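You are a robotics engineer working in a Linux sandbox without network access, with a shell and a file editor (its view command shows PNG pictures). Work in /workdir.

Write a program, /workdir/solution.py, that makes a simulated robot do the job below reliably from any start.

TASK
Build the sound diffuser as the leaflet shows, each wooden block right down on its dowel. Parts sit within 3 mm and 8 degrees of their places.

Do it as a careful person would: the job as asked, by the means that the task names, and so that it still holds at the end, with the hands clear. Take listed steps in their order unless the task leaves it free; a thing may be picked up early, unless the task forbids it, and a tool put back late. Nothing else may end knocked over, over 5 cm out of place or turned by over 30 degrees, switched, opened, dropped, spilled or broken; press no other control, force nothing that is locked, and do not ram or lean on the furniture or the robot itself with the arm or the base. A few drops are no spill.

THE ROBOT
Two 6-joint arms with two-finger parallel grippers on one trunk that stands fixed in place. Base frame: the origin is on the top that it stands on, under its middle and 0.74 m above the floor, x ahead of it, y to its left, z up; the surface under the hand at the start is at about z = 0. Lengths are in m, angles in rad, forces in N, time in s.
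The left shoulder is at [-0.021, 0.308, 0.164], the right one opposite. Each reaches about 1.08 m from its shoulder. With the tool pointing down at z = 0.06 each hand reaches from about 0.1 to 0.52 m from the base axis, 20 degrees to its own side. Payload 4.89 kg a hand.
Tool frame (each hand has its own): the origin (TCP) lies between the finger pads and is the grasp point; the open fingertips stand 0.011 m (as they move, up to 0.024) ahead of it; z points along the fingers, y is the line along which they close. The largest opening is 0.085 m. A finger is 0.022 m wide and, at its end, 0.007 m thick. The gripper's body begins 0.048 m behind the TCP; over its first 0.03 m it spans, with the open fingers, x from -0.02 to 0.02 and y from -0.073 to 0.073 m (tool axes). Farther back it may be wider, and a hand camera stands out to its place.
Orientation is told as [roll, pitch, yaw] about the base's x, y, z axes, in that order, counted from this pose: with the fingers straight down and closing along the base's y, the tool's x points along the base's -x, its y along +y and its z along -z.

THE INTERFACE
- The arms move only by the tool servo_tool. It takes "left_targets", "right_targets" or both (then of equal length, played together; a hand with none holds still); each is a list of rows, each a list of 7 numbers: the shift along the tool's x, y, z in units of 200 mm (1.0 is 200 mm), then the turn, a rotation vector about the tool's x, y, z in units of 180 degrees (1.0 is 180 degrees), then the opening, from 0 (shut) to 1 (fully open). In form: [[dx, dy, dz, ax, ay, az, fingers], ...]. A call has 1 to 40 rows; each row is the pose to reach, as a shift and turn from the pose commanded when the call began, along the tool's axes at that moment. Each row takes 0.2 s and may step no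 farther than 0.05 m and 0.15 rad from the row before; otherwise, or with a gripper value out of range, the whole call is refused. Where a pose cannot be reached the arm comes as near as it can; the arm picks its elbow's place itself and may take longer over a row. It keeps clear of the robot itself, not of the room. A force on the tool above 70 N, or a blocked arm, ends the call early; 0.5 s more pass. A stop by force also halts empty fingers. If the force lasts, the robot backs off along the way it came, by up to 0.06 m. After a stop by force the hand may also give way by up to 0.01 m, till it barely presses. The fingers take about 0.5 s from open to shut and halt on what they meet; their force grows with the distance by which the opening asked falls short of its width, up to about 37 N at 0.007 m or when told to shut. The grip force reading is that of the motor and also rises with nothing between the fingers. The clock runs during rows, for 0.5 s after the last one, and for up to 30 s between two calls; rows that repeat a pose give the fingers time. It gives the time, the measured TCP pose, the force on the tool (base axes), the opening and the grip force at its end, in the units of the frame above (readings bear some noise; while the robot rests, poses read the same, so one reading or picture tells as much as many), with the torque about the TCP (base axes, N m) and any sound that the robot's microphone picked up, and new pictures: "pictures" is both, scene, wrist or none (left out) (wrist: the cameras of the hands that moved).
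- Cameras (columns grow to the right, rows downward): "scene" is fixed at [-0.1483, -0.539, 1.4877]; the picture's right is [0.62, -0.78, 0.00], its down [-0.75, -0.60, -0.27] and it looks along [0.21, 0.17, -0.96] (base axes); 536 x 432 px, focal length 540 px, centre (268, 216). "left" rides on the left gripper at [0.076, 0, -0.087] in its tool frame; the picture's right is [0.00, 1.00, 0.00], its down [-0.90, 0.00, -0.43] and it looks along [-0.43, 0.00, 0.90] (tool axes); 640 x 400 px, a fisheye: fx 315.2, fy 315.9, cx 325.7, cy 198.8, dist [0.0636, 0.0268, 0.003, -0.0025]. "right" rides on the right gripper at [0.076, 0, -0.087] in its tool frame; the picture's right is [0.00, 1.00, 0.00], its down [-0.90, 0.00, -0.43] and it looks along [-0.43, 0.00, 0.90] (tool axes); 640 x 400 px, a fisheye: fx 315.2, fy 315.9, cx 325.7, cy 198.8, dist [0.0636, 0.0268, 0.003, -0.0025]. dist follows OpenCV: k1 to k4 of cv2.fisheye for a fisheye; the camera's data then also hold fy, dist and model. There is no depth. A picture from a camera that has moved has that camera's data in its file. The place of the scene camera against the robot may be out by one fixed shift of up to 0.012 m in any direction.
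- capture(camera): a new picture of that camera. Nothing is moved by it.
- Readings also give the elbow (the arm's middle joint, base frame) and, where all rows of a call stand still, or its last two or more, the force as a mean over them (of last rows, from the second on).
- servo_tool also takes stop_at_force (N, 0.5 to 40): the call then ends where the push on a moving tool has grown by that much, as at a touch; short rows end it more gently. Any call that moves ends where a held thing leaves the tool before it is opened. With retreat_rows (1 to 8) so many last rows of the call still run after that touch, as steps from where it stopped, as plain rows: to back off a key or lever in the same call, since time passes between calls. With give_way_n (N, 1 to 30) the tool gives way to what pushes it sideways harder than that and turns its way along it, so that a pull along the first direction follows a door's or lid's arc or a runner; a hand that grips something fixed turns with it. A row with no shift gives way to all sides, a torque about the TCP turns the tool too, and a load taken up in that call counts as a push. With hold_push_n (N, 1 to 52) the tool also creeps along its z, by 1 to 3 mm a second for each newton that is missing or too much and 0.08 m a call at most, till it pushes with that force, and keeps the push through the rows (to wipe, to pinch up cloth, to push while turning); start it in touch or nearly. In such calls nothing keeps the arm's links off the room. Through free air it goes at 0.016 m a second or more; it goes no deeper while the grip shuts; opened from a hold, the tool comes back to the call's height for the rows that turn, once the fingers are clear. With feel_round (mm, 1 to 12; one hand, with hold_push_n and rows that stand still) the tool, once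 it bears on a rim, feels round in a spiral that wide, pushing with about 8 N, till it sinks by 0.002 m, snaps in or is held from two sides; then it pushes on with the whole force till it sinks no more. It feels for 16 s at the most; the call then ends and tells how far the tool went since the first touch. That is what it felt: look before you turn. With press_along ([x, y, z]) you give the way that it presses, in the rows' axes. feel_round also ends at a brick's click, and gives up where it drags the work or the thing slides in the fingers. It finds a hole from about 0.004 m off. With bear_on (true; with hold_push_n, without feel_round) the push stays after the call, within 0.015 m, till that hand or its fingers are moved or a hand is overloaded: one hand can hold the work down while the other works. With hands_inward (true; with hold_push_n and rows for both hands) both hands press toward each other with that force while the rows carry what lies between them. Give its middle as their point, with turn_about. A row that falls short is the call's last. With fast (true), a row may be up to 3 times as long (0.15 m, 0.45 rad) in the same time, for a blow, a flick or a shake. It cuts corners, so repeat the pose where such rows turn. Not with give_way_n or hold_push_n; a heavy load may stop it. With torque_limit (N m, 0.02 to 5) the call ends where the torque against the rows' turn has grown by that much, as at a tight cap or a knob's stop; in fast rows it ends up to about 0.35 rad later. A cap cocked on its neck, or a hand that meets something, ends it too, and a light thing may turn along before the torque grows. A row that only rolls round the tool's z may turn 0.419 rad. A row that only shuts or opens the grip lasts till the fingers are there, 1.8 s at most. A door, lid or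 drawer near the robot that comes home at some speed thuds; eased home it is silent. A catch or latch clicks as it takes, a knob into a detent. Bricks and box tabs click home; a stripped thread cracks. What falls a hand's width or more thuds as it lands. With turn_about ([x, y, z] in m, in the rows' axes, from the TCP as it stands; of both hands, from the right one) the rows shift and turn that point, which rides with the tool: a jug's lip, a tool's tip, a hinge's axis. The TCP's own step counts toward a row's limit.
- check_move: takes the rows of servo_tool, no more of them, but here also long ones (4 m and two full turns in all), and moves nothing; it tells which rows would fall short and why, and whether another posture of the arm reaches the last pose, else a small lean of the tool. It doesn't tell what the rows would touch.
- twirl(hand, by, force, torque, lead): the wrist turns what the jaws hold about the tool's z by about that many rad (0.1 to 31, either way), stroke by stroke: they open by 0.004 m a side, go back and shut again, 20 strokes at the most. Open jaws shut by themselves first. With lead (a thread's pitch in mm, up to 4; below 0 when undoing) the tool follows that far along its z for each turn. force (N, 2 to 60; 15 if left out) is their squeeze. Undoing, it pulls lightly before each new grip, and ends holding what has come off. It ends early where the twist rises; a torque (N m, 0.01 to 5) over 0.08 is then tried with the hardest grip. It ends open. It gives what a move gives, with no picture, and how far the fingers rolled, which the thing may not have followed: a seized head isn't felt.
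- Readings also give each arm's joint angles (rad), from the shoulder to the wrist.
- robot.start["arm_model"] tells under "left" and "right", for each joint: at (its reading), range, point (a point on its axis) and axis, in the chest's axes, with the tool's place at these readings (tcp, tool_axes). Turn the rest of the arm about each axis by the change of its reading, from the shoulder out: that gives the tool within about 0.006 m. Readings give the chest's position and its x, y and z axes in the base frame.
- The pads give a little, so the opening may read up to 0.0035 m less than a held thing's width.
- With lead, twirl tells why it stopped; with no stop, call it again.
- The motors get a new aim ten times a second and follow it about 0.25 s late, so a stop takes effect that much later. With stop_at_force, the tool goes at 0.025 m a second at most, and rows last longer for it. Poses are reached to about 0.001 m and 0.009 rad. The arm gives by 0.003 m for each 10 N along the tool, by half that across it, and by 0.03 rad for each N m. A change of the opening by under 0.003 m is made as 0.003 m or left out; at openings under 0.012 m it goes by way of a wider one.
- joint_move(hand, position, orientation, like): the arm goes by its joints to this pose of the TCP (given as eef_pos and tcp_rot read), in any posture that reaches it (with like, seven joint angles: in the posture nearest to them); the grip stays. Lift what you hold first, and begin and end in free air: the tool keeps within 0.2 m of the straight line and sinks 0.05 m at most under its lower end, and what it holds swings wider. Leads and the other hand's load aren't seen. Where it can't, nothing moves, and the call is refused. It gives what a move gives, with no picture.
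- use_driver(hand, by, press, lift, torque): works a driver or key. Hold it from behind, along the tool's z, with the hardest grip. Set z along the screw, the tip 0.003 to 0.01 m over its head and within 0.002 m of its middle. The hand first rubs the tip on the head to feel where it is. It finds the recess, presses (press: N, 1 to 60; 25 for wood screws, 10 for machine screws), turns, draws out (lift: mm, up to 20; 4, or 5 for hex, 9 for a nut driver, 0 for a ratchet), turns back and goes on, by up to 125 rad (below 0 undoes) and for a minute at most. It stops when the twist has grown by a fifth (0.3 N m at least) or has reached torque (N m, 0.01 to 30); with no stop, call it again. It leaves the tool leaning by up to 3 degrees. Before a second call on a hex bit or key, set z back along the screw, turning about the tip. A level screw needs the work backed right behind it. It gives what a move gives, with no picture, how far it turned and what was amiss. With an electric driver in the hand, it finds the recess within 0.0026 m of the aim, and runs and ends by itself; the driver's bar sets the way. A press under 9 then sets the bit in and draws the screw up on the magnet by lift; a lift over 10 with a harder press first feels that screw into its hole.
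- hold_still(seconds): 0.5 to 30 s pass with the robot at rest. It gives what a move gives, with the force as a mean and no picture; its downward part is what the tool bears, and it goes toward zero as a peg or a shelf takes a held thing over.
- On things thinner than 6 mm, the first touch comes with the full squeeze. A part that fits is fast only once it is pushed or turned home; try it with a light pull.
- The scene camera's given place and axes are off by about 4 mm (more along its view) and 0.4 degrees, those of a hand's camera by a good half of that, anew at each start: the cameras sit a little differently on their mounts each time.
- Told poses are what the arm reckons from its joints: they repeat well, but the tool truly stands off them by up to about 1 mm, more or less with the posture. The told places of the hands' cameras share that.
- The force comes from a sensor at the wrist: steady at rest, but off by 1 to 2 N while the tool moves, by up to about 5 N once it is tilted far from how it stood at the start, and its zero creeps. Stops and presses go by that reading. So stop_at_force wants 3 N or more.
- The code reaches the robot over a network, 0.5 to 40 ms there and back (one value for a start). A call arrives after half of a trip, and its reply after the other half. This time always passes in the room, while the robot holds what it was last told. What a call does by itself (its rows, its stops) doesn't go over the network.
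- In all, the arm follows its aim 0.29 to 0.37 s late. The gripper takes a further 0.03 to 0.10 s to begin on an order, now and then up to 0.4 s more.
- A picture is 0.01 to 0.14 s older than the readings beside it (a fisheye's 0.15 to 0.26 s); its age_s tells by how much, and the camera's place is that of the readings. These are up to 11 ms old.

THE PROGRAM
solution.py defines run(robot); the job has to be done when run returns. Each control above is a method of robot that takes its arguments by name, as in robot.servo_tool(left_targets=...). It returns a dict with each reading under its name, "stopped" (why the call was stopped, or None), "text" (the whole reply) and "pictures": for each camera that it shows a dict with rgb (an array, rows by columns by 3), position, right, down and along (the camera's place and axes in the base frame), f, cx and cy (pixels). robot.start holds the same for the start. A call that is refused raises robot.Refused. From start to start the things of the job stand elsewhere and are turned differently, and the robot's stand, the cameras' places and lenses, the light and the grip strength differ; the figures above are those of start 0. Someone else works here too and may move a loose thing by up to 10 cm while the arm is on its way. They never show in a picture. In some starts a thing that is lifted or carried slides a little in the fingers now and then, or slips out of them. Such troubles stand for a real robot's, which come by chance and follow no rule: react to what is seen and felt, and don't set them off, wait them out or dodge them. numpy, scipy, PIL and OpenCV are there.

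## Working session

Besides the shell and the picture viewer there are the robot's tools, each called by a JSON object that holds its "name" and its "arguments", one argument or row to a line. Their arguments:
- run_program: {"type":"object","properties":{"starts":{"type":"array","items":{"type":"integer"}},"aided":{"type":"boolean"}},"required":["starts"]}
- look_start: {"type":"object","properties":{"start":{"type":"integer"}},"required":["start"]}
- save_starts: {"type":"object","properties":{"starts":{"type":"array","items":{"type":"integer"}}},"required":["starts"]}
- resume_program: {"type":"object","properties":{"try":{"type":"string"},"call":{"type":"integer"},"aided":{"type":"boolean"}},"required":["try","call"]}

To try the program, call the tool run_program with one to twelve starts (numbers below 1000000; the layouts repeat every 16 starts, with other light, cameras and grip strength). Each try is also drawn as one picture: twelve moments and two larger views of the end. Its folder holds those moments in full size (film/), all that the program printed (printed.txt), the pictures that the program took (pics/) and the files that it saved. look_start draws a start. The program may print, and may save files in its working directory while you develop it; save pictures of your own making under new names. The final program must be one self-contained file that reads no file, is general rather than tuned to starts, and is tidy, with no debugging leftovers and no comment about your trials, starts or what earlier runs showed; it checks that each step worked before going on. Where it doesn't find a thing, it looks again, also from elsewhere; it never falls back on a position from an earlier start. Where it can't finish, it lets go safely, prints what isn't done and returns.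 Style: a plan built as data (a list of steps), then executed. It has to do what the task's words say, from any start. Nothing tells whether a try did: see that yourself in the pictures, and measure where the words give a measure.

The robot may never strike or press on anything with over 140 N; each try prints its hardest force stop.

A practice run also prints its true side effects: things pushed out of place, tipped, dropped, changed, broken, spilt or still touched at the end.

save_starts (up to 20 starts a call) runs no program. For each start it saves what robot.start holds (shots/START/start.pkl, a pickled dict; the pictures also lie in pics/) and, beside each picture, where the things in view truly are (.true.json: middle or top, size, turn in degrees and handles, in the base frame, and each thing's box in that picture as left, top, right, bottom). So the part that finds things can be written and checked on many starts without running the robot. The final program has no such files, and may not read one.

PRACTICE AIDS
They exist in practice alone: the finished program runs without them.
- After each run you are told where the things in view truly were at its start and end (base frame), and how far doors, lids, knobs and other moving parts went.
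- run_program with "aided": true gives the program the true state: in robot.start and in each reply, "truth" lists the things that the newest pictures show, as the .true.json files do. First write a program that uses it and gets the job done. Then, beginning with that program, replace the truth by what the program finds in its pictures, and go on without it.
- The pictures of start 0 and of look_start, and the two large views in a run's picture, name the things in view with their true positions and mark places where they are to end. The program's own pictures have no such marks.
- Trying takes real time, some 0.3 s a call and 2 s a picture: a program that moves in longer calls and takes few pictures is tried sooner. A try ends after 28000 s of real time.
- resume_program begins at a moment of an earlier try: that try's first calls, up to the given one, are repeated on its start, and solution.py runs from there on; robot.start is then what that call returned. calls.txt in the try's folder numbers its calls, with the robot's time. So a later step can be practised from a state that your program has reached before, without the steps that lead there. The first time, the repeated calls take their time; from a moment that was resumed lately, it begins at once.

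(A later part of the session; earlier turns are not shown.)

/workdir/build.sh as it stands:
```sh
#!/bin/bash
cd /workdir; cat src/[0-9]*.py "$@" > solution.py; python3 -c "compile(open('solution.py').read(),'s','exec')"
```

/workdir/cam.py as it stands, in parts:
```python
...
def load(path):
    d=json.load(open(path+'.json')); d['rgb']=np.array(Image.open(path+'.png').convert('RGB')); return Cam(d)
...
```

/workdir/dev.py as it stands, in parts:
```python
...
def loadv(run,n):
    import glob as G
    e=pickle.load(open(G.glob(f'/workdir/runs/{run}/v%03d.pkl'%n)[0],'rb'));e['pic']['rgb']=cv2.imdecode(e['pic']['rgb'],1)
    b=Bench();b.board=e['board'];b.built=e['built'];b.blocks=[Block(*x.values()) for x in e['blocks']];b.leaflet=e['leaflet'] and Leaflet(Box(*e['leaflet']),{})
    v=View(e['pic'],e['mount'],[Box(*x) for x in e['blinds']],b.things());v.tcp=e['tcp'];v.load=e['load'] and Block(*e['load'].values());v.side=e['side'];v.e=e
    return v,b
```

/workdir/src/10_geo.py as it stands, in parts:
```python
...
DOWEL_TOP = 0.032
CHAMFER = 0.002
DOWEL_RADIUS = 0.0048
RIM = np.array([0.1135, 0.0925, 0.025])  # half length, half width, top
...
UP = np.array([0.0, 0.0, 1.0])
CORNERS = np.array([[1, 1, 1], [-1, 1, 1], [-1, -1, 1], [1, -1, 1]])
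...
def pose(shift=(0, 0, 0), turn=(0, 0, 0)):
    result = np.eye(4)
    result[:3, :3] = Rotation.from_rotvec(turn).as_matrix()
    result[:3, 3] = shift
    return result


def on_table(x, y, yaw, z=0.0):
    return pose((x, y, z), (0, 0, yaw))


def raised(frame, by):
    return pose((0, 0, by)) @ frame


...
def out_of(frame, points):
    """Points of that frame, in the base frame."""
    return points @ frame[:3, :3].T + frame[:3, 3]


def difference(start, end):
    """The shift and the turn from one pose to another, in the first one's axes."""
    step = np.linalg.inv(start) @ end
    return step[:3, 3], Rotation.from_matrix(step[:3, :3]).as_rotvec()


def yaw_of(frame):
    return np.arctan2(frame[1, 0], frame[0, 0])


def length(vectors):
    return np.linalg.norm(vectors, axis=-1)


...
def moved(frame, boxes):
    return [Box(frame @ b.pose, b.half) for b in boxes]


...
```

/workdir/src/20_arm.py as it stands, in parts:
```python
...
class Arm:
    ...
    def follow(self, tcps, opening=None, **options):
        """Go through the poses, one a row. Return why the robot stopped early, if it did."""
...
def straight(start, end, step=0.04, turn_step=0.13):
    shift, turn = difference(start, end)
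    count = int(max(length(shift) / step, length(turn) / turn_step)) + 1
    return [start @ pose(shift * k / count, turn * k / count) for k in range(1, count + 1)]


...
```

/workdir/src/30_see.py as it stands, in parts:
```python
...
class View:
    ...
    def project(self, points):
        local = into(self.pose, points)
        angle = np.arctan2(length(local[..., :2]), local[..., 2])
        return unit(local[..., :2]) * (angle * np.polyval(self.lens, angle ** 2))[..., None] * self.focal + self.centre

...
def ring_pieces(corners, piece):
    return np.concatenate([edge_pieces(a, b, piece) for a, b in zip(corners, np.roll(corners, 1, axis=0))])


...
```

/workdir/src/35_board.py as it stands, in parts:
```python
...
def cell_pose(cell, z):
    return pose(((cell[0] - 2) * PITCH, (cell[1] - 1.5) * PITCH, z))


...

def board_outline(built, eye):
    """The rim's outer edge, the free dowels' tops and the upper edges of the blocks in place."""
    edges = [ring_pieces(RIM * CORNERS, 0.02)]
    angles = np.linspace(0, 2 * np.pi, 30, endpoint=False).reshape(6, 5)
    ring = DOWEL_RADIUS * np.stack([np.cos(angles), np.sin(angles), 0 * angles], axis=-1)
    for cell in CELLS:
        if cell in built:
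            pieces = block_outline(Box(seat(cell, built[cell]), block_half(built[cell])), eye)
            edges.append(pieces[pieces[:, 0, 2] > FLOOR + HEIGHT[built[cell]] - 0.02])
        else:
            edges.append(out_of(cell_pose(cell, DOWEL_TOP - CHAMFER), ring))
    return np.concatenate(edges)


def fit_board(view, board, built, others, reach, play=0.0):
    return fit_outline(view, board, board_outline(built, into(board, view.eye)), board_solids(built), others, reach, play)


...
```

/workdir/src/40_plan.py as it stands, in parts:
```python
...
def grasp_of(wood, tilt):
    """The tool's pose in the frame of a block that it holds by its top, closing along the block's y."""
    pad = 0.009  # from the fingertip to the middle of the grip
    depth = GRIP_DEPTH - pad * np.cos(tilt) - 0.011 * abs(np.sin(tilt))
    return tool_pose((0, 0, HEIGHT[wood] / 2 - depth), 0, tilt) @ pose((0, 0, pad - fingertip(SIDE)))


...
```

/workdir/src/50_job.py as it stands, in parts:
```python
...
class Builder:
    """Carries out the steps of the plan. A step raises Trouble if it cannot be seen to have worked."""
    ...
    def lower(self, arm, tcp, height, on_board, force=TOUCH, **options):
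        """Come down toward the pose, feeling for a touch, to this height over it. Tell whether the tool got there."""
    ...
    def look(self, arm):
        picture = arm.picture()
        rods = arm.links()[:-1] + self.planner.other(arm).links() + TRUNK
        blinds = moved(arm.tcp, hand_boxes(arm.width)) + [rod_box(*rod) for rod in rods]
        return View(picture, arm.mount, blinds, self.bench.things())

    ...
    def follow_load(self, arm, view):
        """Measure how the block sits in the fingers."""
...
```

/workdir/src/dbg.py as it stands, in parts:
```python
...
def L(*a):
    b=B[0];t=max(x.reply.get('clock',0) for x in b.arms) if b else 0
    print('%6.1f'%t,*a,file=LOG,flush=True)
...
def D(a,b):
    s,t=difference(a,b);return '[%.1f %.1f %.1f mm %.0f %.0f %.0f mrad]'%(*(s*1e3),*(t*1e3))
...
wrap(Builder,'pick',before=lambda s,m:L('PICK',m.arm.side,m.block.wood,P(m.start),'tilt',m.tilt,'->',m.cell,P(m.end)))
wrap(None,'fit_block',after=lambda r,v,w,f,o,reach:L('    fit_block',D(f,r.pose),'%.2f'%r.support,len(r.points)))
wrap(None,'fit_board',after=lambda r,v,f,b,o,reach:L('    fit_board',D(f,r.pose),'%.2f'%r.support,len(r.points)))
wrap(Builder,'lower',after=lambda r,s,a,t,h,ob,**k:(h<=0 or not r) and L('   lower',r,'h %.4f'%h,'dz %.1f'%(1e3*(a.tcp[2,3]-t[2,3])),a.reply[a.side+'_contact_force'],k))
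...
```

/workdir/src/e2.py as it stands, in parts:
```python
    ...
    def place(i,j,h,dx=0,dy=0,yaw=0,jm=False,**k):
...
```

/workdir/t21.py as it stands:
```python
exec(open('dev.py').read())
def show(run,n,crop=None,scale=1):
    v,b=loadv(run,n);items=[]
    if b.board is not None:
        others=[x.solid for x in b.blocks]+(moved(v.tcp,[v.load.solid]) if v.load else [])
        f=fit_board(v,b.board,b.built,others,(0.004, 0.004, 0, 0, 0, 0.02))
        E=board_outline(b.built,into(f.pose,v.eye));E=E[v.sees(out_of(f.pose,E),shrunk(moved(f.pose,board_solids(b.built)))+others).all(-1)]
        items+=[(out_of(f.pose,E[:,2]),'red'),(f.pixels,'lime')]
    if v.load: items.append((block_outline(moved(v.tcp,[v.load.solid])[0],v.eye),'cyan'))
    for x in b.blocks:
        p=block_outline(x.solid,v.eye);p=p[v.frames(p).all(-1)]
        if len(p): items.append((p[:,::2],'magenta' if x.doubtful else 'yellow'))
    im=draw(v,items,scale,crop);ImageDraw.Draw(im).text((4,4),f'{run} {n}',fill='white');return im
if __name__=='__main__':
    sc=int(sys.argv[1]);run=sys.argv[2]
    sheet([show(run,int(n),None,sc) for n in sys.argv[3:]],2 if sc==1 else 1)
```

View /workdir/v/a.png

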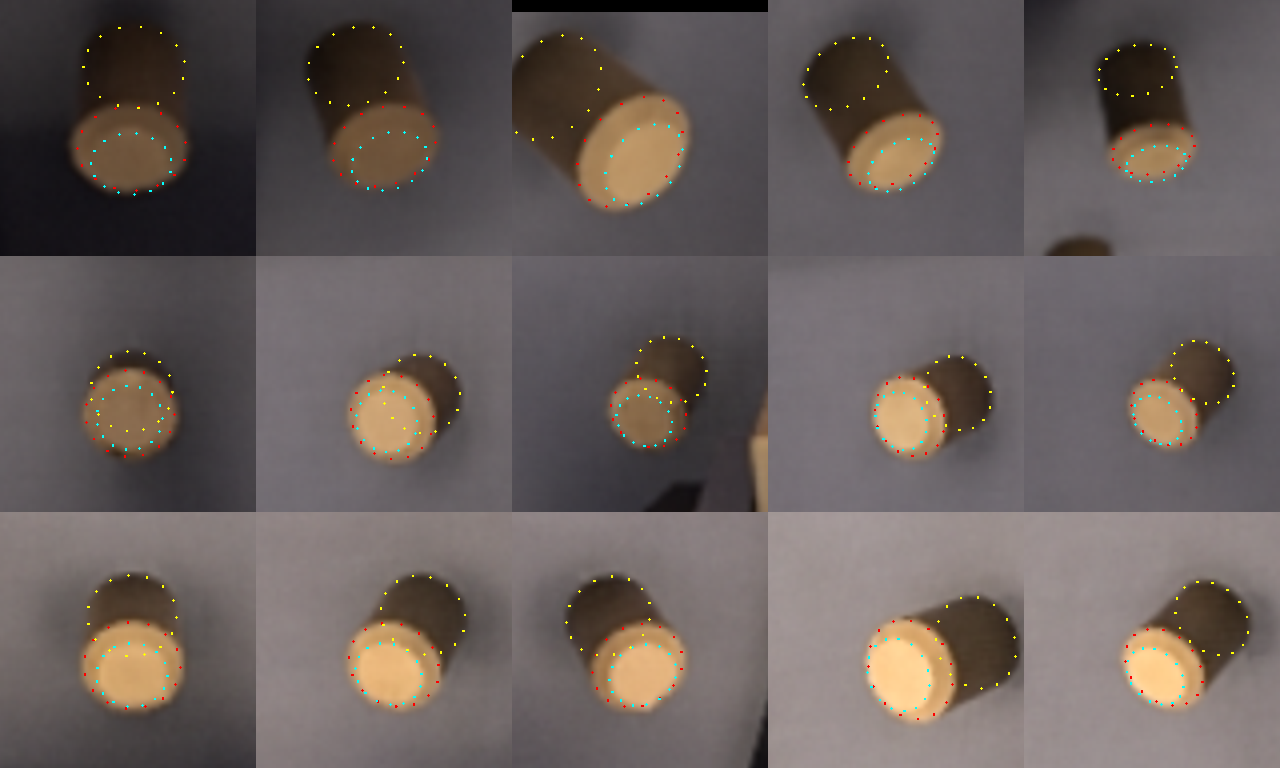

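```bash
cd /workdir; python3 - <<'E'
s=open('src/35_board.py').read()
s=s.replace('''def board_outline(built, eye):
    """The rim's outer edge, the free dowels' tops and the upper edges of the blocks in place."""
    edges = [ring_pieces(RIM * CORNERS, 0.02)]
    angles = np.linspace(0, 2 * np.pi, 30, endpoint=False).reshape(6, 5)
    ring = DOWEL_RADIUS * np.stack([np.cos(angles), np.sin(angles), 0 * angles], axis=-1)
''','''def dowel_outline(top, eye):
    """The edge of a dowel's bright end: the chamfer's foot where the chamfer faces the eye, else its brow."""
    angles = np.linspace(0, 2 * np.pi, 30, endpoint=False).reshape(6, 5)
    outward = np.stack([np.cos(angles), np.sin(angles), 0 * angles], axis=-1)
    faces = (CHAMFER[1] * outward[:, 2:3] + CHAMFER[0] * UP) @ (eye - top) > 0
    return top + DOWEL_RADIUS * outward - np.where(faces[..., None], CHAMFER[1] * UP, CHAMFER[0] * outward)


def board_outline(built, eye):
    """The rim's outer edge, the free dowels' tops and the upper edges of the blocks in place."""
    edges = [ring_pieces(RIM * CORNERS, 0.02)]
''').replace("edges.append(out_of(cell_pose(cell, DOWEL_TOP - CHAMFER), ring))","edges.append(dowel_outline(cell_pose(cell, DOWEL_TOP)[:3, 3], eye))")
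open('src/35_board.py','w').write(s)
s=open('src/10_geo.py').read()
s=s.replace("CHAMFER = 0.002\n","CHAMFER = (0.0012, 0.002)  # wide, high\n")
open('src/10_geo.py','w').write(s)
E
cat > t24.py <<'E'
exec(open('dev.py').read())
V=[loadv(r,n) for r,ns in (('010_start9',(17,19,21,23,16)),('010_start1',(15,20,30)),('010_start4',(15,17,20)),('010_start3',(17,20)),('010_start13',(17,19,16))) for n in ns]
V=[(v,b) for v,b in V if v.load]
def score():
    o=[]
    for v,b in V:
        others=[x.solid for x in b.blocks]+moved(v.tcp,[v.load.solid])
        c=fit_board(v,b.board,b.built,others,(0.004, 0.004, 0, 0, 0, 0.02),(0,0,.002,.006,.006,0))
        r=((v.project(out_of(c.pose,c.points))-c.pixels)*c.normals).sum(-1)
        o.append((c.support,r.std(),c.pose[2,3]*1e3))
    o=np.array(o);return 'sup %.3f min %.2f rms %.3f z %.2f'%(o[:,0].mean(),o[:,0].min(),o[:,1].mean(),o[:,2].mean())
for DOWEL_RADIUS in (.0047,.0049,.005,.0051):
  for CHAMFER in ((0,.002),(.001,.002),(.0012,.002),(.0015,.002),(.001,.001),(.0012,.0015),(.0015,.0015),(.001,.0025)):
    print(DOWEL_RADIUS,CHAMFER,score())
E
python3 t24.py
```

```text
0.0047 (0, 0.002) sup 0.872 min 0.79 rms 0.330 z -0.44
0.0047 (0.001, 0.002) sup 0.926 min 0.83 rms 0.286 z -0.01
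0.0047 (0.0012, 0.002) sup 0.921 min 0.83 rms 0.280 z 0.04
0.0047 (0.0015, 0.002) sup 0.905 min 0.76 rms 0.277 z 0.11
0.0047 (0.001, 0.001) sup 0.836 min 0.63 rms 0.328 z -0.52
0.0047 (0.0012, 0.0015) sup 0.890 min 0.70 rms 0.298 z -0.22
0.0047 (0.0015, 0.0015) sup 0.864 min 0.64 rms 0.300 z -0.20
0.0047 (0.001, 0.0025) sup 0.925 min 0.85 rms 0.333 z 0.24
0.0049 (0, 0.002) sup 0.770 min 0.62 rms 0.279 z -0.30
0.0049 (0.001, 0.002) sup 0.984 min 0.94 rms 0.271 z 0.04
0.0049 (0.0012, 0.002) sup 0.983 min 0.94 rms 0.244 z 0.09
0.0049 (0.0015, 0.002) sup 0.985 min 0.93 rms 0.224 z 0.16
0.0049 (0.001, 0.001) sup 0.953 min 0.84 rms 0.290 z -0.58
0.0049 (0.0012, 0.0015) sup 0.984 min 0.92 rms 0.237 z -0.21
0.0049 (0.0015, 0.0015) sup 0.984 min 0.92 rms 0.244 z -0.17
0.0049 (0.001, 0.0025) sup 0.946 min 0.79 rms 0.332 z 0.31
0.005 (0, 0.002) sup 0.718 min 0.59 rms 0.270 z -0.18
0.005 (0.001, 0.002) sup 0.976 min 0.91 rms 0.258 z 0.07
0.005 (0.0012, 0.002) sup 0.985 min 0.95 rms 0.241 z 0.12
0.005 (0.0015, 0.002) sup 0.984 min 0.95 rms 0.219 z 0.19
0.005 (0.001, 0.001) sup 0.966 min 0.92 rms 0.272 z -0.59
0.005 (0.0012, 0.0015) sup 0.985 min 0.95 rms 0.213 z -0.20
0.005 (0.0015, 0.0015) sup 0.985 min 0.95 rms 0.223 z -0.16
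0.005 (0.001, 0.0025) sup 0.920 min 0.75 rms 0.326 z 0.36
0.0051 (0, 0.002) sup 0.675 min 0.49 rms 0.273 z 0.00
0.0051 (0.001, 0.002) sup 0.950 min 0.86 rms 0.257 z 0.09
0.0051 (0.0012, 0.002) sup 0.974 min 0.94 rms 0.248 z 0.14
0.0051 (0.0015, 0.002) sup 0.979 min 0.95 rms 0.237 z 0.19
0.0051 (0.001, 0.001) sup 0.970 min 0.94 rms 0.268 z -0.59
0.0051 (0.0012, 0.0015) sup 0.982 min 0.94 rms 0.217 z -0.20
0.0051 (0.0015, 0.0015) sup 0.982 min 0.94 rms 0.232 z -0.15
0.0051 (0.001, 0.0025) sup 0.867 min 0.70 rms 0.325 z 0.37
```

```bash
cd /workdir; sed -i 's/^CHAMFER = .*/CHAMFER = (0.0014, 0.0017)  # wide, high/; s/^DOWEL_RADIUS = .*/DOWEL_RADIUS = 0.005/' src/10_geo.py
cat > src/e6.py <<'E'
_slide=Builder.slide_on
def slide_on(self,arm,cell,place,**o):
    bench=self.bench
    def measure():
        v=self.look(arm);self.follow_load(arm,v)
        f=fit_board(v,bench.board,{},[b.solid for b in bench.blocks]+moved(arm.tcp,[arm.load.solid]),(0.004,0.004,0,0,0,.02),(0,0,.002,.006,.006,0))
        bench.board=on_table(*f.pose[:2,3],yaw_of(f.pose));return f.pose
    board=measure();self.lower(arm,board@place@np.linalg.inv(arm.load.pose),.022,True);board=measure()
    for k,(dx,dy) in enumerate([(0,0),(1.5,0),(0,2.5),(-3,0)]):
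        for mode in 'BAC':
            load=arm.load.pose
            tcp=board@place@pose((dx/1e3,dy/1e3,0))@np.linalg.inv(load)
            self.lower(arm,tcp,.017,True)
            t=arm.reply['clock'];down=list(map(float,-tcp[2,:3]));dz=lambda:1e3*(arm.tcp[2,3]-tcp[2,3]);note=''
            if mode=='B':
                arm.follow(straight(arm.aim,raised(tcp,-.0015),.003),stop_at_force=6);note='first %.1f'%dz()
            if mode=='A' or mode=='B' and dz()>3: arm.follow([arm.aim]*2,hold_push_n=12,feel_round=3,press_along=down)
            if mode=='C': arm.follow([arm.aim]*8,hold_push_n=12,press_along=down)
            txt=arm.reply['text'];res='EXP %s %s %s %s dz %.1f %s F%s t%.1f'%(arm.load.wood,mode,(dx,dy),note,dz(),D(tcp,arm.tcp),arm.reply[arm.side+'_contact_force'],arm.reply['clock']-t)
            L('TXT',txt[:500].replace('\n',' | '))
            arm.aim=arm.tcp;arm.follow(straight(arm.aim,raised(tcp,.024)),stop_at_force=20)
            old=board;board=measure()
            L(res,'board',D(old,board),'load',D(load,arm.load.pose))
            if length(difference(grasp_of(arm.load.wood,0),grasp_of(arm.load.wood,0))[0])>1: return False
    return _slide(self,arm,cell,place,force=12)
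Builder.slide_on=slide_on
_steps=building_steps
def building_steps(b):
    s=_steps(b);return [s[0],s[15]]
E
./build.sh src/dbg.py src/e6.py
```

```text
(no output)
```

{"name": "run_program", "arguments": {
  "starts": [9,13,4]
}}

```text
start 9: the program ran to its end; ended at 157 s after 50 calls; force stops 0; side effects: df maple0 is still touched; picture: runs/011_start9/film.png
truly, at the start (base frame, m): dowel board middle [0.312, -0.323, 0.016], turned -88.0 degrees; padauk block middle [0.284, -0.691, 0.04], turned -109.0 degrees; maple block middle [0.07, -0.613, 0.015], turned 113.0 degrees; walnut block middle [0.361, -0.654, 0.053], turned -66.0 degrees; cherry block middle [0.209, -0.757, 0.028], turned 152.0 degrees; padauk block middle [0.314, -0.572, 0.04], turned 66.0 degrees; cherry block middle [0.163, -0.603, 0.028], turned -119.0 degrees; walnut block middle [0.399, -0.584, 0.053], turned -95.0 degrees; cherry block middle [0.301, 0.122, 0.028], turned -116.0 degrees; padauk block middle [0.29, -0.485, 0.04], turned -101.0 degrees; maple block middle [0.16, -0.507, 0.015], turned -107.0 degrees; walnut block middle [0.394, -0.492, 0.053], turned -77.0 degrees; maple block middle [0.102, 0.075, 0.015], turned -111.0 degrees; padauk block middle [0.373, 0.056, 0.04], turned -145.0 degrees; maple block middle [0.113, -0.003, 0.015], turned -97.0 degrees; walnut block middle [0.383, -0.065, 0.053], turned -107.0 degrees
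truly, at the end (base frame, m): dowel board middle [0.312, -0.323, 0.016], turned -88.0 degrees; padauk block middle [0.284, -0.691, 0.04], turned -109.0 degrees; maple block middle [0.38, -0.278, 0.174], turned -178.0 degrees; walnut block middle [0.361, -0.654, 0.053], turned -66.0 degrees; padauk block middle [0.314, -0.572, 0.04], turned 66.0 degrees; cherry block middle [0.163, -0.603, 0.028], turned -119.0 degrees; walnut block middle [0.399, -0.584, 0.053], turned -95.0 degrees; cherry block middle [0.301, 0.122, 0.028], turned -116.0 degrees; padauk block middle [0.29, -0.485, 0.04], turned -101.0 degrees; maple block middle [0.16, -0.507, 0.015], turned -107.0 degrees; walnut block middle [0.394, -0.492, 0.053], turned -77.0 degrees; maple block middle [0.102, 0.075, 0.015], turned -111.0 degrees; padauk block middle [0.373, 0.056, 0.04], turned -145.0 degrees; maple block middle [0.113, -0.003, 0.015], turned -97.0 degrees; walnut block middle [0.383, -0.065, 0.053], turned -107.0 degrees; maple block middle [0.152, -0.208, 0.015], turned -163.0 degrees
=2):
       ~~~~~~~~~~~~~^^^^^^^^^^^^^^^^^^^^^^^^^^^^^^^^^^^^^^^^^^^^^^^^^^^^^^^^^^^^^^^^^^^^^^^
  File "solution.py", line 1496, in slide_on
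    board=measure();self.lower(arm,board@place@np.linalg.inv(arm.load.pose),.022,True);board=measure()
  File "solution.py", line 1494, in measure
    f=fit_board(v,bench.board,{},[b.solid for b in bench.blocks]+moved(arm.tcp,[arm.load.solid]),(0.004,0.004,0,0,0,.02),(0,0,.002,.006,.006,0))
  File "solution.py", line 1452, in g
    if after: after(r,*a,**k)
              ~~~~~^^^^^^^^^^
TypeError: <lambda>() takes 6 positional arguments but 7 were given

start 13: the program ran to its end; ended at 150 s after 52 calls; force stops 0; side effects: df maple0 is still touched; picture: runs/011_start13/film.png
truly, at the start (base frame, m): dowel board middle [0.318, -0.399, 0.016], turned -90.0 degrees; padauk block middle [0.415, -0.781, 0.04], turned 37.0 degrees; maple block middle [0.13, -0.684, 0.015], turned 83.0 degrees; walnut block middle [0.493, -0.701, 0.053], turned -80.0 degrees; cherry block middle [0.197, -0.882, 0.028], turned -94.0 degrees; padauk block middle [0.339, -0.715, 0.04], turned -72.0 degrees; cherry block middle [0.22, -0.673, 0.028], turned -96.0 degrees; walnut block middle [0.421, -0.694, 0.053], turned -96.0 degrees; cherry block middle [0.357, 0.01, 0.028], turned -21.0 degrees; padauk block middle [0.292, -0.603, 0.04], turned -148.0 degrees; maple block middle [0.153, -0.563, 0.015], turned -98.0 degrees; walnut block middle [0.382, -0.57, 0.053], turned -88.0 degrees; maple block middle [0.107, -0.099, 0.015], turned -127.0 degrees; padauk block middle [0.379, -0.088, 0.04], turned -104.0 degrees; maple block middle [0.214, -0.053, 0.015], turned -115.0 degrees; walnut block middle [0.391, -0.155, 0.053], turned -99.0 degrees
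truly, at the end (base frame, m): dowel board middle [0.318, -0.399, 0.016], turned -90.0 degrees; padauk block middle [0.415, -0.781, 0.04], turned 37.0 degrees; maple block middle [0.389, -0.357, 0.176], turned -90.0 degrees; walnut block middle [0.493, -0.701, 0.053], turned -80.0 degrees; cherry block middle [0.197, -0.882, 0.028], turned -94.0 degrees; padauk block middle [0.339, -0.715, 0.04], turned -72.0 degrees; cherry block middle [0.22, -0.673, 0.028], turned -96.0 degrees; walnut block middle [0.421, -0.694, 0.053], turned -96.0 degrees; cherry block middle [0.357, 0.01, 0.028], turned -21.0 degrees; padauk block middle [0.292, -0.603, 0.04], turned -148.0 degrees; maple block middle [0.153, -0.563, 0.015], turned -98.0 degrees; walnut block middle [0.382, -0.57, 0.053], turned -88.0 degrees; maple block middle [0.107, -0.099, 0.015], turned -127.0 degrees; padauk block middle [0.379, -0.088, 0.04], turned -104.0 degrees; maple block middle [0.214, -0.053, 0.015], turned -115.0 degrees; walnut block middle [0.391, -0.155, 0.053], turned -99.0 degrees
the maple block cannot be taken as planned; trying anew
=2):
       ~~~~~~~~~~~~~^^^^^^^^^^^^^^^^^^^^^^^^^^^^^^^^^^^^^^^^^^^^^^^^^^^^^^^^^^^^^^^^^^^^^^^
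  File "solution.py", line 1496, in slide_on
    board=measure();self.lower(arm,board@place@np.linalg.inv(arm.load.pose),.022,True);board=measure()
  File "solution.py", line 1494, in measure
    f=fit_board(v,bench.board,{},[b.solid for b in bench.blocks]+moved(arm.tcp,[arm.load.solid]),(0.004,0.004,0,0,0,.02),(0,0,.002,.006,.006,0))
  File "solution.py", line 1452, in g
    if after: after(r,*a,**k)
              ~~~~~^^^^^^^^^^
TypeError: <lambda>() takes 6 positional arguments but 7 were given

start 4: the program ran to its end; ended at 170 s after 53 calls; force stops 0; side effects: df maple0 is still touched; picture: runs/011_start4/film.png
truly, at the start (base frame, m): dowel board middle [0.32, -0.325, 0.016], turned -82.0 degrees; padauk block middle [0.335, -0.792, 0.04], turned 118.0 degrees; maple block middle [0.053, -0.677, 0.015], turned 130.0 degrees; walnut block middle [0.408, -0.665, 0.053], turned -149.0 degrees; cherry block middle [0.226, -0.762, 0.028], turned 81.0 degrees; padauk block middle [0.341, -0.596, 0.04], turned -86.0 degrees; cherry block middle [0.152, -0.592, 0.028], turned -116.0 degrees; walnut block middle [0.487, -0.572, 0.053], turned -78.0 degrees; cherry block middle [0.344, 0.12, 0.028], turned -97.0 degrees; padauk block middle [0.252, -0.493, 0.04], turned -81.0 degrees; maple block middle [0.249, -0.561, 0.015], turned -108.0 degrees; walnut block middle [0.418, -0.497, 0.053], turned -107.0 degrees; maple block middle [0.199, 0.104, 0.015], turned -28.0 degrees; padauk block middle [0.329, 0.036, 0.04], turned -93.0 degrees; maple block middle [0.191, -0.018, 0.015], turned -118.0 degrees; walnut block middle [0.39, -0.028, 0.053], turned -63.0 degrees
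truly, at the end (base frame, m): dowel board middle [0.32, -0.325, 0.016], turned -82.0 degrees; padauk block middle [0.335, -0.792, 0.04], turned 118.0 degrees; maple block middle [0.384, -0.274, 0.176], turned 98.0 degrees; walnut block middle [0.408, -0.665, 0.053], turned -149.0 degrees; cherry block middle [0.226, -0.762, 0.028], turned 81.0 degrees; padauk block middle [0.341, -0.596, 0.04], turned -86.0 degrees; cherry block middle [0.152, -0.592, 0.028], turned -116.0 degrees; walnut block middle [0.487, -0.572, 0.053], turned -78.0 degrees; cherry block middle [0.344, 0.12, 0.028], turned -97.0 degrees; padauk block middle [0.252, -0.493, 0.04], turned -81.0 degrees; maple block middle [0.249, -0.561, 0.015], turned -108.0 degrees; walnut block middle [0.418, -0.497, 0.053], turned -107.0 degrees; maple block middle [0.199, 0.104, 0.015], turned -28.0 degrees; padauk block middle [0.329, 0.036, 0.04], turned -93.0 degrees; maple block middle [0.191, -0.018, 0.015], turned -118.0 degrees; walnut block middle [0.39, -0.028, 0.053], turned -63.0 degrees
=2):
       ~~~~~~~~~~~~~^^^^^^^^^^^^^^^^^^^^^^^^^^^^^^^^^^^^^^^^^^^^^^^^^^^^^^^^^^^^^^^^^^^^^^^
  File "solution.py", line 1496, in slide_on
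    board=measure();self.lower(arm,board@place@np.linalg.inv(arm.load.pose),.022,True);board=measure()
  File "solution.py", line 1494, in measure
    f=fit_board(v,bench.board,{},[b.solid for b in bench.blocks]+moved(arm.tcp,[arm.load.solid]),(0.004,0.004,0,0,0,.02),(0,0,.002,.006,.006,0))
  File "solution.py", line 1452, in g
    if after: after(r,*a,**k)
              ~~~~~^^^^^^^^^^
TypeError: <lambda>() takes 6 positional arguments but 7 were given
```

```bash
cd /workdir; sed -i 's/lambda r,v,f,b,o,reach:/lambda r,v,f,*a:/; s/lambda r,v,w,f,o,reach:/lambda r,v,w,f,*a:/' src/dbg.py; grep -A14 -m1 PICK runs/011_start13/log.txt | cut -c1-200; grep "cal \|miss " runs/011_start*/log.txt | cut -c1-160; ./build.sh src/dbg.py src/e6.py
```

```text
 103.2 PICK right maple (0.1299 -0.6836 0.0150 y173.3) tilt 0.0 -> (1, 3) (0.3886 -0.3575 0.0330 y-90.0)
 109.1   view 11 right (0.1292 -0.6847 0.1754 y-6.6) cpu 13
 115.6   view 12 right (0.1299 -0.6835 0.0677 y-6.6) cpu 14
 115.6    lacking [1, 0, 0, 0] missing [('maple', '(0.1298 -0.6843 0.0150 y83.3)')]
 115.6   ! pick the maple block cannot be taken as planned
 121.3   view 13 right (0.1217 -0.6805 0.1783 y-30.2) cpu 14
 121.3    new ['m (0.051 -0.745) 0.68/0.29']
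 121.3    lacking [0, 0, 0, 0] missing []
 121.3 PICK right maple (0.0512 -0.7454 0.0150 y84.0) tilt 0.0 -> (1, 3) (0.3886 -0.3575 0.0330 y-90.0)
 129.0   view 14 right (0.0517 -0.7450 0.1758 y-95.9) cpu 18
 135.5   view 15 right (0.0502 -0.7452 0.0680 y-95.9) cpu 18
 138.1    lower True h 0.0000 dz 0.1 [-0.1, 0.3, 0.2] {}
 149.8   view 16 right (0.3887 -0.3576 0.1932 y90.0) cpu 19
 149.8     fit_block [0.3 0.2 0.7 mm 1 -17 0 mrad] 1.00 29
 149.8 Traceback (most recent call last):
runs/011_start13/log.txt:  50.7    miss 0.20 ['0.91', '0.88', '0.94', '0.93']
runs/011_start13/log.txt:  50.7    miss 0.20 ['0.91', '0.89', '0.94', '0.93']
runs/011_start13/log.txt:  50.7 cal right [0.4 1.4 -0.2 mm 2 -3 1 mrad] (0.3256 -0.3995 0.0000 y-90.0)
runs/011_start4/log.txt:  53.8    miss 0.21 ['0.91', '0.96', '0.95', '0.88']
runs/011_start4/log.txt:  53.8    miss 0.21 ['0.92', '0.96', '0.95', '0.88']
runs/011_start4/log.txt:  53.8 cal right [0.8 1.4 -5.6 mm 2 1 8 mrad] (0.3273 -0.3236 0.0000 y-82.8)
runs/011_start9/log.txt:  53.2    miss 0.21 ['0.92', '0.96', '0.89', '0.92']
runs/011_start9/log.txt:  53.2    miss 0.20 ['0.91', '0.96', '0.89', '0.93']
runs/011_start9/log.txt:  53.2 cal right [1.5 2.2 -1.0 mm 1 -3 -1 mrad] (0.3198 -0.3223 0.0000 y-88.0)
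```

{"name": "run_program", "arguments": {
  "starts": [9,13]
}}

```text
start 9: the program ran to its end; ended at 1462 s after 559 calls; force stops 0; side effects: none; picture: runs/012_start9/film.png
truly, at the start (base frame, m): dowel board middle [0.312, -0.323, 0.016], turned -88.0 degrees; padauk block middle [0.284, -0.691, 0.04], turned -109.0 degrees; maple block middle [0.07, -0.613, 0.015], turned 113.0 degrees; walnut block middle [0.361, -0.654, 0.053], turned -66.0 degrees; cherry block middle [0.209, -0.757, 0.028], turned 152.0 degrees; padauk block middle [0.314, -0.572, 0.04], turned 66.0 degrees; cherry block middle [0.163, -0.603, 0.028], turned -119.0 degrees; walnut block middle [0.399, -0.584, 0.053], turned -95.0 degrees; cherry block middle [0.301, 0.122, 0.028], turned -116.0 degrees; padauk block middle [0.29, -0.485, 0.04], turned -101.0 degrees; maple block middle [0.16, -0.507, 0.015], turned -107.0 degrees; walnut block middle [0.394, -0.492, 0.053], turned -77.0 degrees; maple block middle [0.102, 0.075, 0.015], turned -111.0 degrees; padauk block middle [0.373, 0.056, 0.04], turned -145.0 degrees; maple block middle [0.113, -0.003, 0.015], turned -97.0 degrees; walnut block middle [0.383, -0.065, 0.053], turned -107.0 degrees
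truly, at the end (base frame, m): dowel board middle [0.248, -0.294, 0.016], turned -75.0 degrees; padauk block middle [0.284, -0.691, 0.04], turned -109.0 degrees; maple block middle [0.306, -0.234, 0.033], turned 16.0 degrees; walnut block middle [0.317, -0.275, 0.071], turned -165.0 degrees; cherry block middle [0.209, -0.757, 0.028], turned 152.0 degrees; padauk block middle [0.314, -0.572, 0.04], turned 66.0 degrees; cherry block middle [0.163, -0.603, 0.028], turned -119.0 degrees; walnut block middle [0.399, -0.584, 0.053], turned -95.0 degrees; cherry block middle [0.301, 0.122, 0.028], turned -116.0 degrees; padauk block middle [0.29, -0.485, 0.04], turned -101.0 degrees; maple block middle [0.16, -0.507, 0.015], turned -107.0 degrees; walnut block middle [0.394, -0.492, 0.053], turned -77.0 degrees; maple block middle [0.102, 0.075, 0.015], turned -111.0 degrees; padauk block middle [0.373, 0.056, 0.04], turned -145.0 degrees; maple block middle [0.113, -0.003, 0.015], turned -97.0 degrees; walnut block middle [0.383, -0.065, 0.053], turned -107.0 degrees
the maple block does not go onto its dowel; trying anew
The diffuser is built.

start 13: the program ran to its end; ended at 1294 s after 558 calls; force stops 0; side effects: none; picture: runs/012_start13/film.png
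truly, at the start (base frame, m): dowel board middle [0.318, -0.399, 0.016], turned -90.0 degrees; padauk block middle [0.415, -0.781, 0.04], turned 37.0 degrees; maple block middle [0.13, -0.684, 0.015], turned 83.0 degrees; walnut block middle [0.493, -0.701, 0.053], turned -80.0 degrees; cherry block middle [0.197, -0.882, 0.028], turned -94.0 degrees; padauk block middle [0.339, -0.715, 0.04], turned -72.0 degrees; cherry block middle [0.22, -0.673, 0.028], turned -96.0 degrees; walnut block middle [0.421, -0.694, 0.053], turned -96.0 degrees; cherry block middle [0.357, 0.01, 0.028], turned -21.0 degrees; padauk block middle [0.292, -0.603, 0.04], turned -148.0 degrees; maple block middle [0.153, -0.563, 0.015], turned -98.0 degrees; walnut block middle [0.382, -0.57, 0.053], turned -88.0 degrees; maple block middle [0.107, -0.099, 0.015], turned -127.0 degrees; padauk block middle [0.379, -0.088, 0.04], turned -104.0 degrees; maple block middle [0.214, -0.053, 0.015], turned -115.0 degrees; walnut block middle [0.391, -0.155, 0.053], turned -99.0 degrees
truly, at the end (base frame, m): dowel board middle [0.293, -0.38, 0.016], turned -91.0 degrees; padauk block middle [0.415, -0.781, 0.04], turned 37.0 degrees; walnut block middle [0.493, -0.701, 0.053], turned -80.0 degrees; cherry block middle [0.197, -0.882, 0.028], turned -94.0 degrees; padauk block middle [0.339, -0.715, 0.04], turned -72.0 degrees; cherry block middle [0.22, -0.673, 0.028], turned -96.0 degrees; walnut block middle [0.364, -0.381, 0.071], turned -1.0 degrees; cherry block middle [0.357, 0.01, 0.028], turned -21.0 degrees; padauk block middle [0.292, -0.603, 0.04], turned -148.0 degrees; maple block middle [0.153, -0.563, 0.015], turned -98.0 degrees; walnut block middle [0.382, -0.57, 0.053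], turned -88.0 degrees; maple block middle [0.107, -0.099, 0.015], turned -127.0 degrees; padauk block middle [0.379, -0.088, 0.04], turned -104.0 degrees; maple block middle [0.214, -0.053, 0.015], turned -115.0 degrees; walnut block middle [0.391, -0.155, 0.053], turned -99.0 degrees; maple block middle [0.187, -0.24, 0.015], turned -66.0 degrees
the maple block does not go onto its dowel; trying anew
The diffuser is built.
```

```bash
cd /workdir; for s in 13 9; do grep "EXP" runs/012_start$s/log.txt | sed 's/ mrad//g; s/ mm / | /g; s/EXP //' | cut -c8-170 | (head -12; echo ...; tail -12); done; grep TXT runs/012_start13/log.txt | head -12 | cut -c1-420 | sed 's/clock.*//' 
```

```text
maple B (0, 0) first 0.3 dz 0.3 [0.3 -0.3 -0.3 | 2 2 -0] F[0.3, 0.0, 0.6] t2.2 board [-0.0 -0.1 -0.1 | -0 -1 1] load [0.1 -0.0 -0.2 | 1 -30 -4]
maple A (0, 0)  dz -2.7 [0.9 1.5 2.7 | -8 -2 -9] F[-7.2, 1.2, 10.3] t18.6 board [-1.7 1.1 0.2 | 0 -0 -17] load [-0.3 0.1 3.2 | -0 -6 6]
maple C (0, 0)  dz 0.4 [0.2 0.1 -0.4 | -2 -8 15] F[-4.6, 2.3, 14.3] t2.2 board [0.4 -0.7 0.0 | 1 0 2] load [0.2 0.3 -0.1 | -1 -3 2]
maple B (1.5, 0) first 12.0 dz 0.5 [1.2 0.2 -0.5 | -9 -9 -0] F[0.1, 0.8, 0.5] t4.6 board [0.2 -0.3 -0.0 | -1 -0 -1] load [-0.3 -0.2 0.4 | -1 -2 -6]
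maple A (1.5, 0)  dz 0.8 [-0.6 -1.7 -0.8 | -9 -6 -6] F[3.8, -3.9, 6.8] t18.9 board [0.9 -3.9 -0.1 | 0 1 -2] load [0.4 0.1 -0.4 | -0 -0 5]
maple C (1.5, 0)  dz 11.8 [0.9 0.9 -11.8 | 5 13 5] F[-0.4, 5.4, 12.6] t2.2 board [0.3 0.0 0.2 | 1 -1 -1] load [-0.1 0.1 0.1 | -1 1 0]
maple B (0, 2.5) first 13.3 dz 0.1 [0.8 -2.4 -0.0 | -14 -17 6] F[0.4, 1.0, 1.4] t5.1 board [-0.3 0.4 -0.2 | -1 1 -1] load [0.0 -0.2 -0.1 | -0 2 -2]
maple A (0, 2.5)  dz 0.3 [0.9 -2.3 -0.3 | -13 -14 1] F[-0.5, 0.4, 1.9] t4.6 board [-0.2 0.6 -0.0 | 0 0 -0] load [-0.1 0.1 0.1 | -0 2 1]
maple C (0, 2.5)  dz 12.4 [0.3 -0.7 -12.4 | 10 -1 0] F[-6.2, -0.3, 13.5] t2.2 board [-0.1 -0.1 0.1 | -1 -1 -1] load [-0.1 -0.1 0.3 | -2 1 3]
maple B (-3, 0) first 13.1 dz 0.7 [-0.9 -0.3 -0.7 | -18 -6 -6] F[0.3, 0.4, 2.0] t6.0 board [-0.8 0.1 0.0 | 0 -0 5] load [-0.1 0.2 -0.1 | -0 -2 -1]
maple A (-3, 0)  dz 0.2 [0.9 -0.3 -0.2 | -31 -14 -2] F[-1.3, 1.0, 3.9] t6.7 board [-2.1 0.3 0.2 | 1 -0 7] load [0.5 -0.4 1.1 | 0 -15 -3]
maple C (-3, 0)  dz 11.7 [-1.7 0.5 -11.8 | -2 -8 3] F[-2.1, -5.4, 12.0] t2.2 board [-0.5 0.1 -0.1 | -1 0 2] load [-0.3 0.3 0.1 | -2 -12 1]
...
walnut B (0, 0) first 0.4 dz 0.4 [-0.3 -0.0 -0.4 | -3 0 0] F[0.2, 0.0, 2.6] t2.1 board [-0.2 0.2 0.1 | -0 -0 -1] load [-0.3 0.1 -0.1 | -1 1 -3]
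walnut A (0, 0)  dz -1.5 [-0.4 1.6 1.5 | 1 11 -9] F[-2.7, 4.8, 9.4] t18.4 board [-0.3 0.9 0.3 | 1 0 8] load [-0.3 0.1 2.2 | 3 6 4]
walnut C (0, 0)  dz 0.4 [-0.1 0.3 -0.4 | -3 -7 0] F[-2.4, -1.2, 8.7] t2.2 board [-0.2 -0.1 -0.3 | -2 0 1] load [0.2 -0.2 -0.1 | -2 -5 -2]
walnut B (1.5, 0) first 0.6 dz 0.6 [0.3 0.3 -0.6 | 1 -4 -5] F[0.4, 0.3, 1.1] t2.2 board [0.0 0.1 -0.2 | 1 -1 -1] load [-0.6 0.0 -0.3 | 1 14 0]
walnut A (1.5, 0)  dz -1.6 [1.3 -0.7 1.6 | -0 -5 34] F[0.0, -3.3, 7.9] t18.8 board [0.2 -0.1 0.5 | 0 -0 3] load [0.2 0.4 2.4 | 1 4 4]
walnut C (1.5, 0)  dz 0.3 [0.7 0.3 -0.3 | 2 6 -14] F[-2.3, 1.8, 9.4] t2.3 board [-0.1 -0.4 -0.2 | -0 1 -1] load [-0.0 0.0 0.2 | -0 -5 -1]
walnut B (0, 2.5) first 12.6 dz 0.3 [-0.1 -0.6 -0.3 | 10 -16 5] F[0.1, 0.1, -0.2] t5.6 board [-0.2 0.4 -0.0 | -0 0 1] load [-0.3 -0.3 0.4 | 0 11 0]
walnut A (0, 2.5)  dz 0.3 [-0.0 -1.1 -0.3 | 10 -3 -3] F[-0.1, 0.0, -0.1] t4.2 board [0.1 0.0 -0.0 | 1 -1 1] load [-0.0 -0.2 0.4 | 2 -1 -7]
walnut C (0, 2.5)  dz 0.5 [-0.5 -0.6 -0.4 | 4 0 5] F[-5.1, 3.3, 13.8] t2.3 board [0.1 1.5 0.3 | -0 1 1] load [0.3 0.4 0.2 | -6 -7 6]
walnut B (-3, 0) first 11.1 dz -1.9 [1.3 0.1 1.9 | 4 -4 -25] F[-0.6, -3.2, 5.3] t19.8 board [-3.0 0.0 -0.2 | 0 -1 22] load [0.1 -0.1 2.0 | 5 -2 -6]
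walnut A (-3, 0)  dz -0.2 [-2.5 0.3 0.2 | -0 23 12] F[-0.1, 0.5, 1.1] t3.8 board [-0.5 0.0 0.0 | -2 -0 3] load [0.8 -0.2 0.3 | -1 -19 -4]
walnut C (-3, 0)  dz 0.6 [-0.5 -0.1 -0.6 | -3 -3 1] F[-2.4, -2.0, 11.6] t2.2 board [-0.7 0.2 -0.3 | 2 2 2] load [1.1 0.7 0.2 | 1 -35 11]
maple B (0, 0) first 11.7 dz -2.5 [1.7 -0.7 2.0 | -7 -7 -21] F[-0.2, 3.7, 8.3] t19.6 board [0.3 0.1 0.1 | 0 -1 -4] load [-0.1 0.0 3.1 | -0 -5 7]
maple A (0, 0)  dz -1.6 [1.4 0.2 1.2 | 0 6 -13] F[-2.9, -0.6, 8.3] t18.7 board [-0.9 -0.7 -0.0 | -1 0 -10] load [-0.3 -0.0 2.5 | 2 -7 -0]
maple C (0, 0)  dz 12.2 [-3.7 -0.6 -11.6 | -3 -4 6] F[-1.8, -1.6, 13.1] t2.3 board [-0.0 0.1 -0.1 | 0 1 -0] load [0.0 -0.1 -0.0 | 0 2 -2]
maple B (1.5, 0) first 13.0 dz 0.9 [1.4 0.5 -1.5 | 11 -4 1] F[-0.3, -0.4, 1.4] t5.4 board [-0.9 -0.4 -0.0 | 0 -1 5] load [0.0 0.2 0.2 | 1 11 3]
maple A (1.5, 0)  dz 0.8 [0.4 0.4 -1.1 | 13 -5 -8] F[0.0, -0.6, 1.4] t6.4 board [-1.2 0.8 0.1 | 0 1 3] load [0.1 -0.2 0.8 | 2 32 -7]
maple C (1.5, 0)  dz 12.2 [-3.8 -0.8 -11.6 | 1 2 1] F[-1.7, -2.3, 10.6] t2.3 board [-0.0 -0.1 -0.2 | 0 -0 1] load [-0.3 0.0 0.1 | -0 10 3]
maple B (0, 2.5) first 12.8 dz 2.3 [-2.6 0.5 -1.3 | -3 4 -15] F[-3.3, -6.3, 9.8] t19.7 board [-2.7 -2.3 0.1 | 1 0 21] load [-0.1 0.1 0.2 | -1 -0 -0]
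maple A (0, 2.5)  dz 1.9 [-0.4 -0.3 -1.9 | 24 -8 -4] F[0.0, -0.8, 2.0] t3.9 board [0.1 -1.3 -0.0 | -0 -0 6] load [-0.0 -0.1 -0.2 | -1 4 6]
maple C (0, 2.5)  dz 3.0 [-1.0 -0.5 -2.9 | 2 1 0] F[-0.1, -0.9, 0.8] t2.3 board [-0.3 -2.0 0.1 | 0 0 7] load [0.2 0.4 0.2 | 1 -3 -2]
maple B (-3, 0) first 13.2 dz 1.8 [-2.7 0.9 -0.7 | 18 4 -16] F[0.1, -0.3, 2.5] t5.1 board [0.4 -0.3 -0.1 | -0 0 -1] load [-0.1 0.1 -0.1 | -0 0 -1]
maple A (-3, 0)  dz 2.0 [-2.3 0.9 -1.2 | 19 -4 -8] F[0.4, -0.7, 2.0] t4.1 board [0.3 -0.2 0.0 | 1 0 -1] load [0.5 -0.1 0.1 | -0 -1 2]
maple C (-3, 0)  dz 12.7 [-6.1 -0.5 -11.2 | -2 -11 -1] F[-2.8, 5.0, 13.7] t2.3 board [0.7 -0.2 0.1 | -1 -1 -2] load [-0.6 -0.1 -0.0 | -1 0 2]
...
walnut B (0, 0) first 0.1 dz 0.1 [-0.4 -0.4 -0.1 | -2 -3 6] F[-1.1, -0.8, 1.2] t2.2 board [0.1 0.0 0.0 | -0 -1 -0] load [0.1 0.3 0.1 | -0 -7 2]
walnut A (0, 0)  dz -0.8 [-2.0 1.7 0.8 | 0 12 18] F[-4.2, 5.5, 6.6] t18.5 board [0.6 1.6 0.3 | 1 -0 4] load [0.0 0.2 1.3 | 5 11 17]
walnut C (0, 0)  dz -0.1 [-0.9 0.3 0.1 | 1 -7 -14] F[-4.7, -1.6, 15.0] t2.3 board [-0.2 -0.3 0.1 | -0 0 1] load [-0.0 -0.0 0.2 | -2 -4 -6]
walnut B (1.5, 0) first -0.1 dz -0.1 [0.3 0.1 0.1 | -5 -5 3] F[-1.7, 0.3, 0.8] t2.2 board [-0.1 -0.1 -0.3 | -2 0 -0] load [-0.2 -0.2 0.0 | -3 3 3]
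walnut A (1.5, 0)  dz -0.7 [-1.0 -1.7 0.7 | -13 4 -14] F[3.8, 1.7, 5.1] t18.7 board [1.1 -2.7 0.3 | 3 -3 -1] load [-0.2 0.1 1.2 | 5 6 7]
walnut C (1.5, 0)  dz 0.5 [0.8 -0.0 -0.5 | 6 1 11] F[2.0, 0.7, 0.7] t2.3 board [-0.0 -1.1 0.0 | -1 2 -2] load [-0.1 0.0 0.1 | -1 -5 -2]
walnut B (0, 2.5) first 0.2 dz 0.2 [-0.1 -0.3 -0.2 | 7 -5 3] F[-1.4, -0.4, 1.7] t2.2 board [0.2 0.6 -0.1 | 1 -1 0] load [0.4 -0.4 -0.1 | -9 0 -10]
walnut A (0, 2.5)  dz -0.6 [-0.8 -2.1 0.6 | 7 -1 0] F[-0.4, -0.4, 1.6] t5.4 board [0.1 0.0 0.1 | -1 1 -1] load [0.3 0.1 0.5 | 4 0 1]
walnut C (0, 2.5)  dz 1.5 [-0.7 -0.9 -1.5 | 1 1 -2] F[-1.4, -0.4, 0.5] t2.3 board [-0.2 1.0 -0.2 | 1 1 1] load [-0.7 0.0 0.3 | -8 2 4]
walnut B (-3, 0) first 11.2 dz 0.1 [-1.7 0.6 -0.1 | 5 9 7] F[-1.3, -0.7, 1.7] t5.3 board [-0.4 0.2 0.1 | -1 -1 3] load [1.2 0.3 0.3 | 8 -19 5]
walnut A (-3, 0)  dz -1.1 [0.4 0.3 1.1 | -2 -5 33] F[-3.1, -3.5, 9.1] t18.9 board [-2.6 0.3 0.1 | 2 -3 14] load [0.0 -0.0 1.3 | 1 -8 -4]
walnut C (-3, 0)  dz 2.0 [-0.1 -0.1 -2.0 | -0 2 -11] F[-0.5, -1.2, 0.6] t2.4 board [-0.9 -0.0 -0.2 | -0 2 4] load [0.7 0.1 -0.3 | 2 -25 12]
 173.6 TXT 
 196.0 TXT 
 202.1 TXT 
 210.4 TXT 
 233.0 TXT 
 238.8 TXT 
 247.2 TXT 
 255.6 TXT 
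 261.6 TXT 
 270.8 TXT 
 281.3 TXT 
 287.3 TXT 
```

```bash
cd /workdir
grep -h "seat" runs/009_start*/log.txt | awk '{print $NF}' | sort | uniq -c; grep -h -B1 "seat.*False" runs/009_start*/log.txt | cut -c1-100; grep "fit_board\|^.*board (" runs/012_start9/log.txt | awk '{gsub(/\[/,"");if ($3*$3+$4*$4>16 || $(NF-1)<0.6) print}' | awk '$1>100' | cut -c1-90 | head
```

```text
     54 True
 396.6     fit_board 1.5 4.1 -0.1 mm 11 10 -6 mrad] 0.27 19
 417.6     fit_board -1.9 0.6 0.7 mm 14 -3 17 mrad] 0.35 28
 423.4     fit_board -0.9 0.2 0.7 mm 11 6 -14 mrad] 0.22 17
 445.4     fit_board 0.3 -0.8 -0.9 mm -3 7 -12 mrad] 0.24 19
 466.4     fit_board -0.8 0.2 -0.6 mm -2 2 7 mrad] 0.23 19
 472.0     fit_board -0.1 0.1 -0.2 mm -5 -6 4 mrad] 0.24 19
 473.2     fit_board 0.6 0.1 0.0 mm 0 0 -2 mrad] 0.21 17
 486.1     fit_board 1.8 -2.9 0.0 mm 0 0 -10 mrad] 0.14 16
 486.1     fit_board 1.5 -2.8 0.0 mm 0 0 -6 mrad] 0.13 15
 486.1     fit_board 1.0 -1.5 0.0 mm 0 0 -5 mrad] 0.12 14
```

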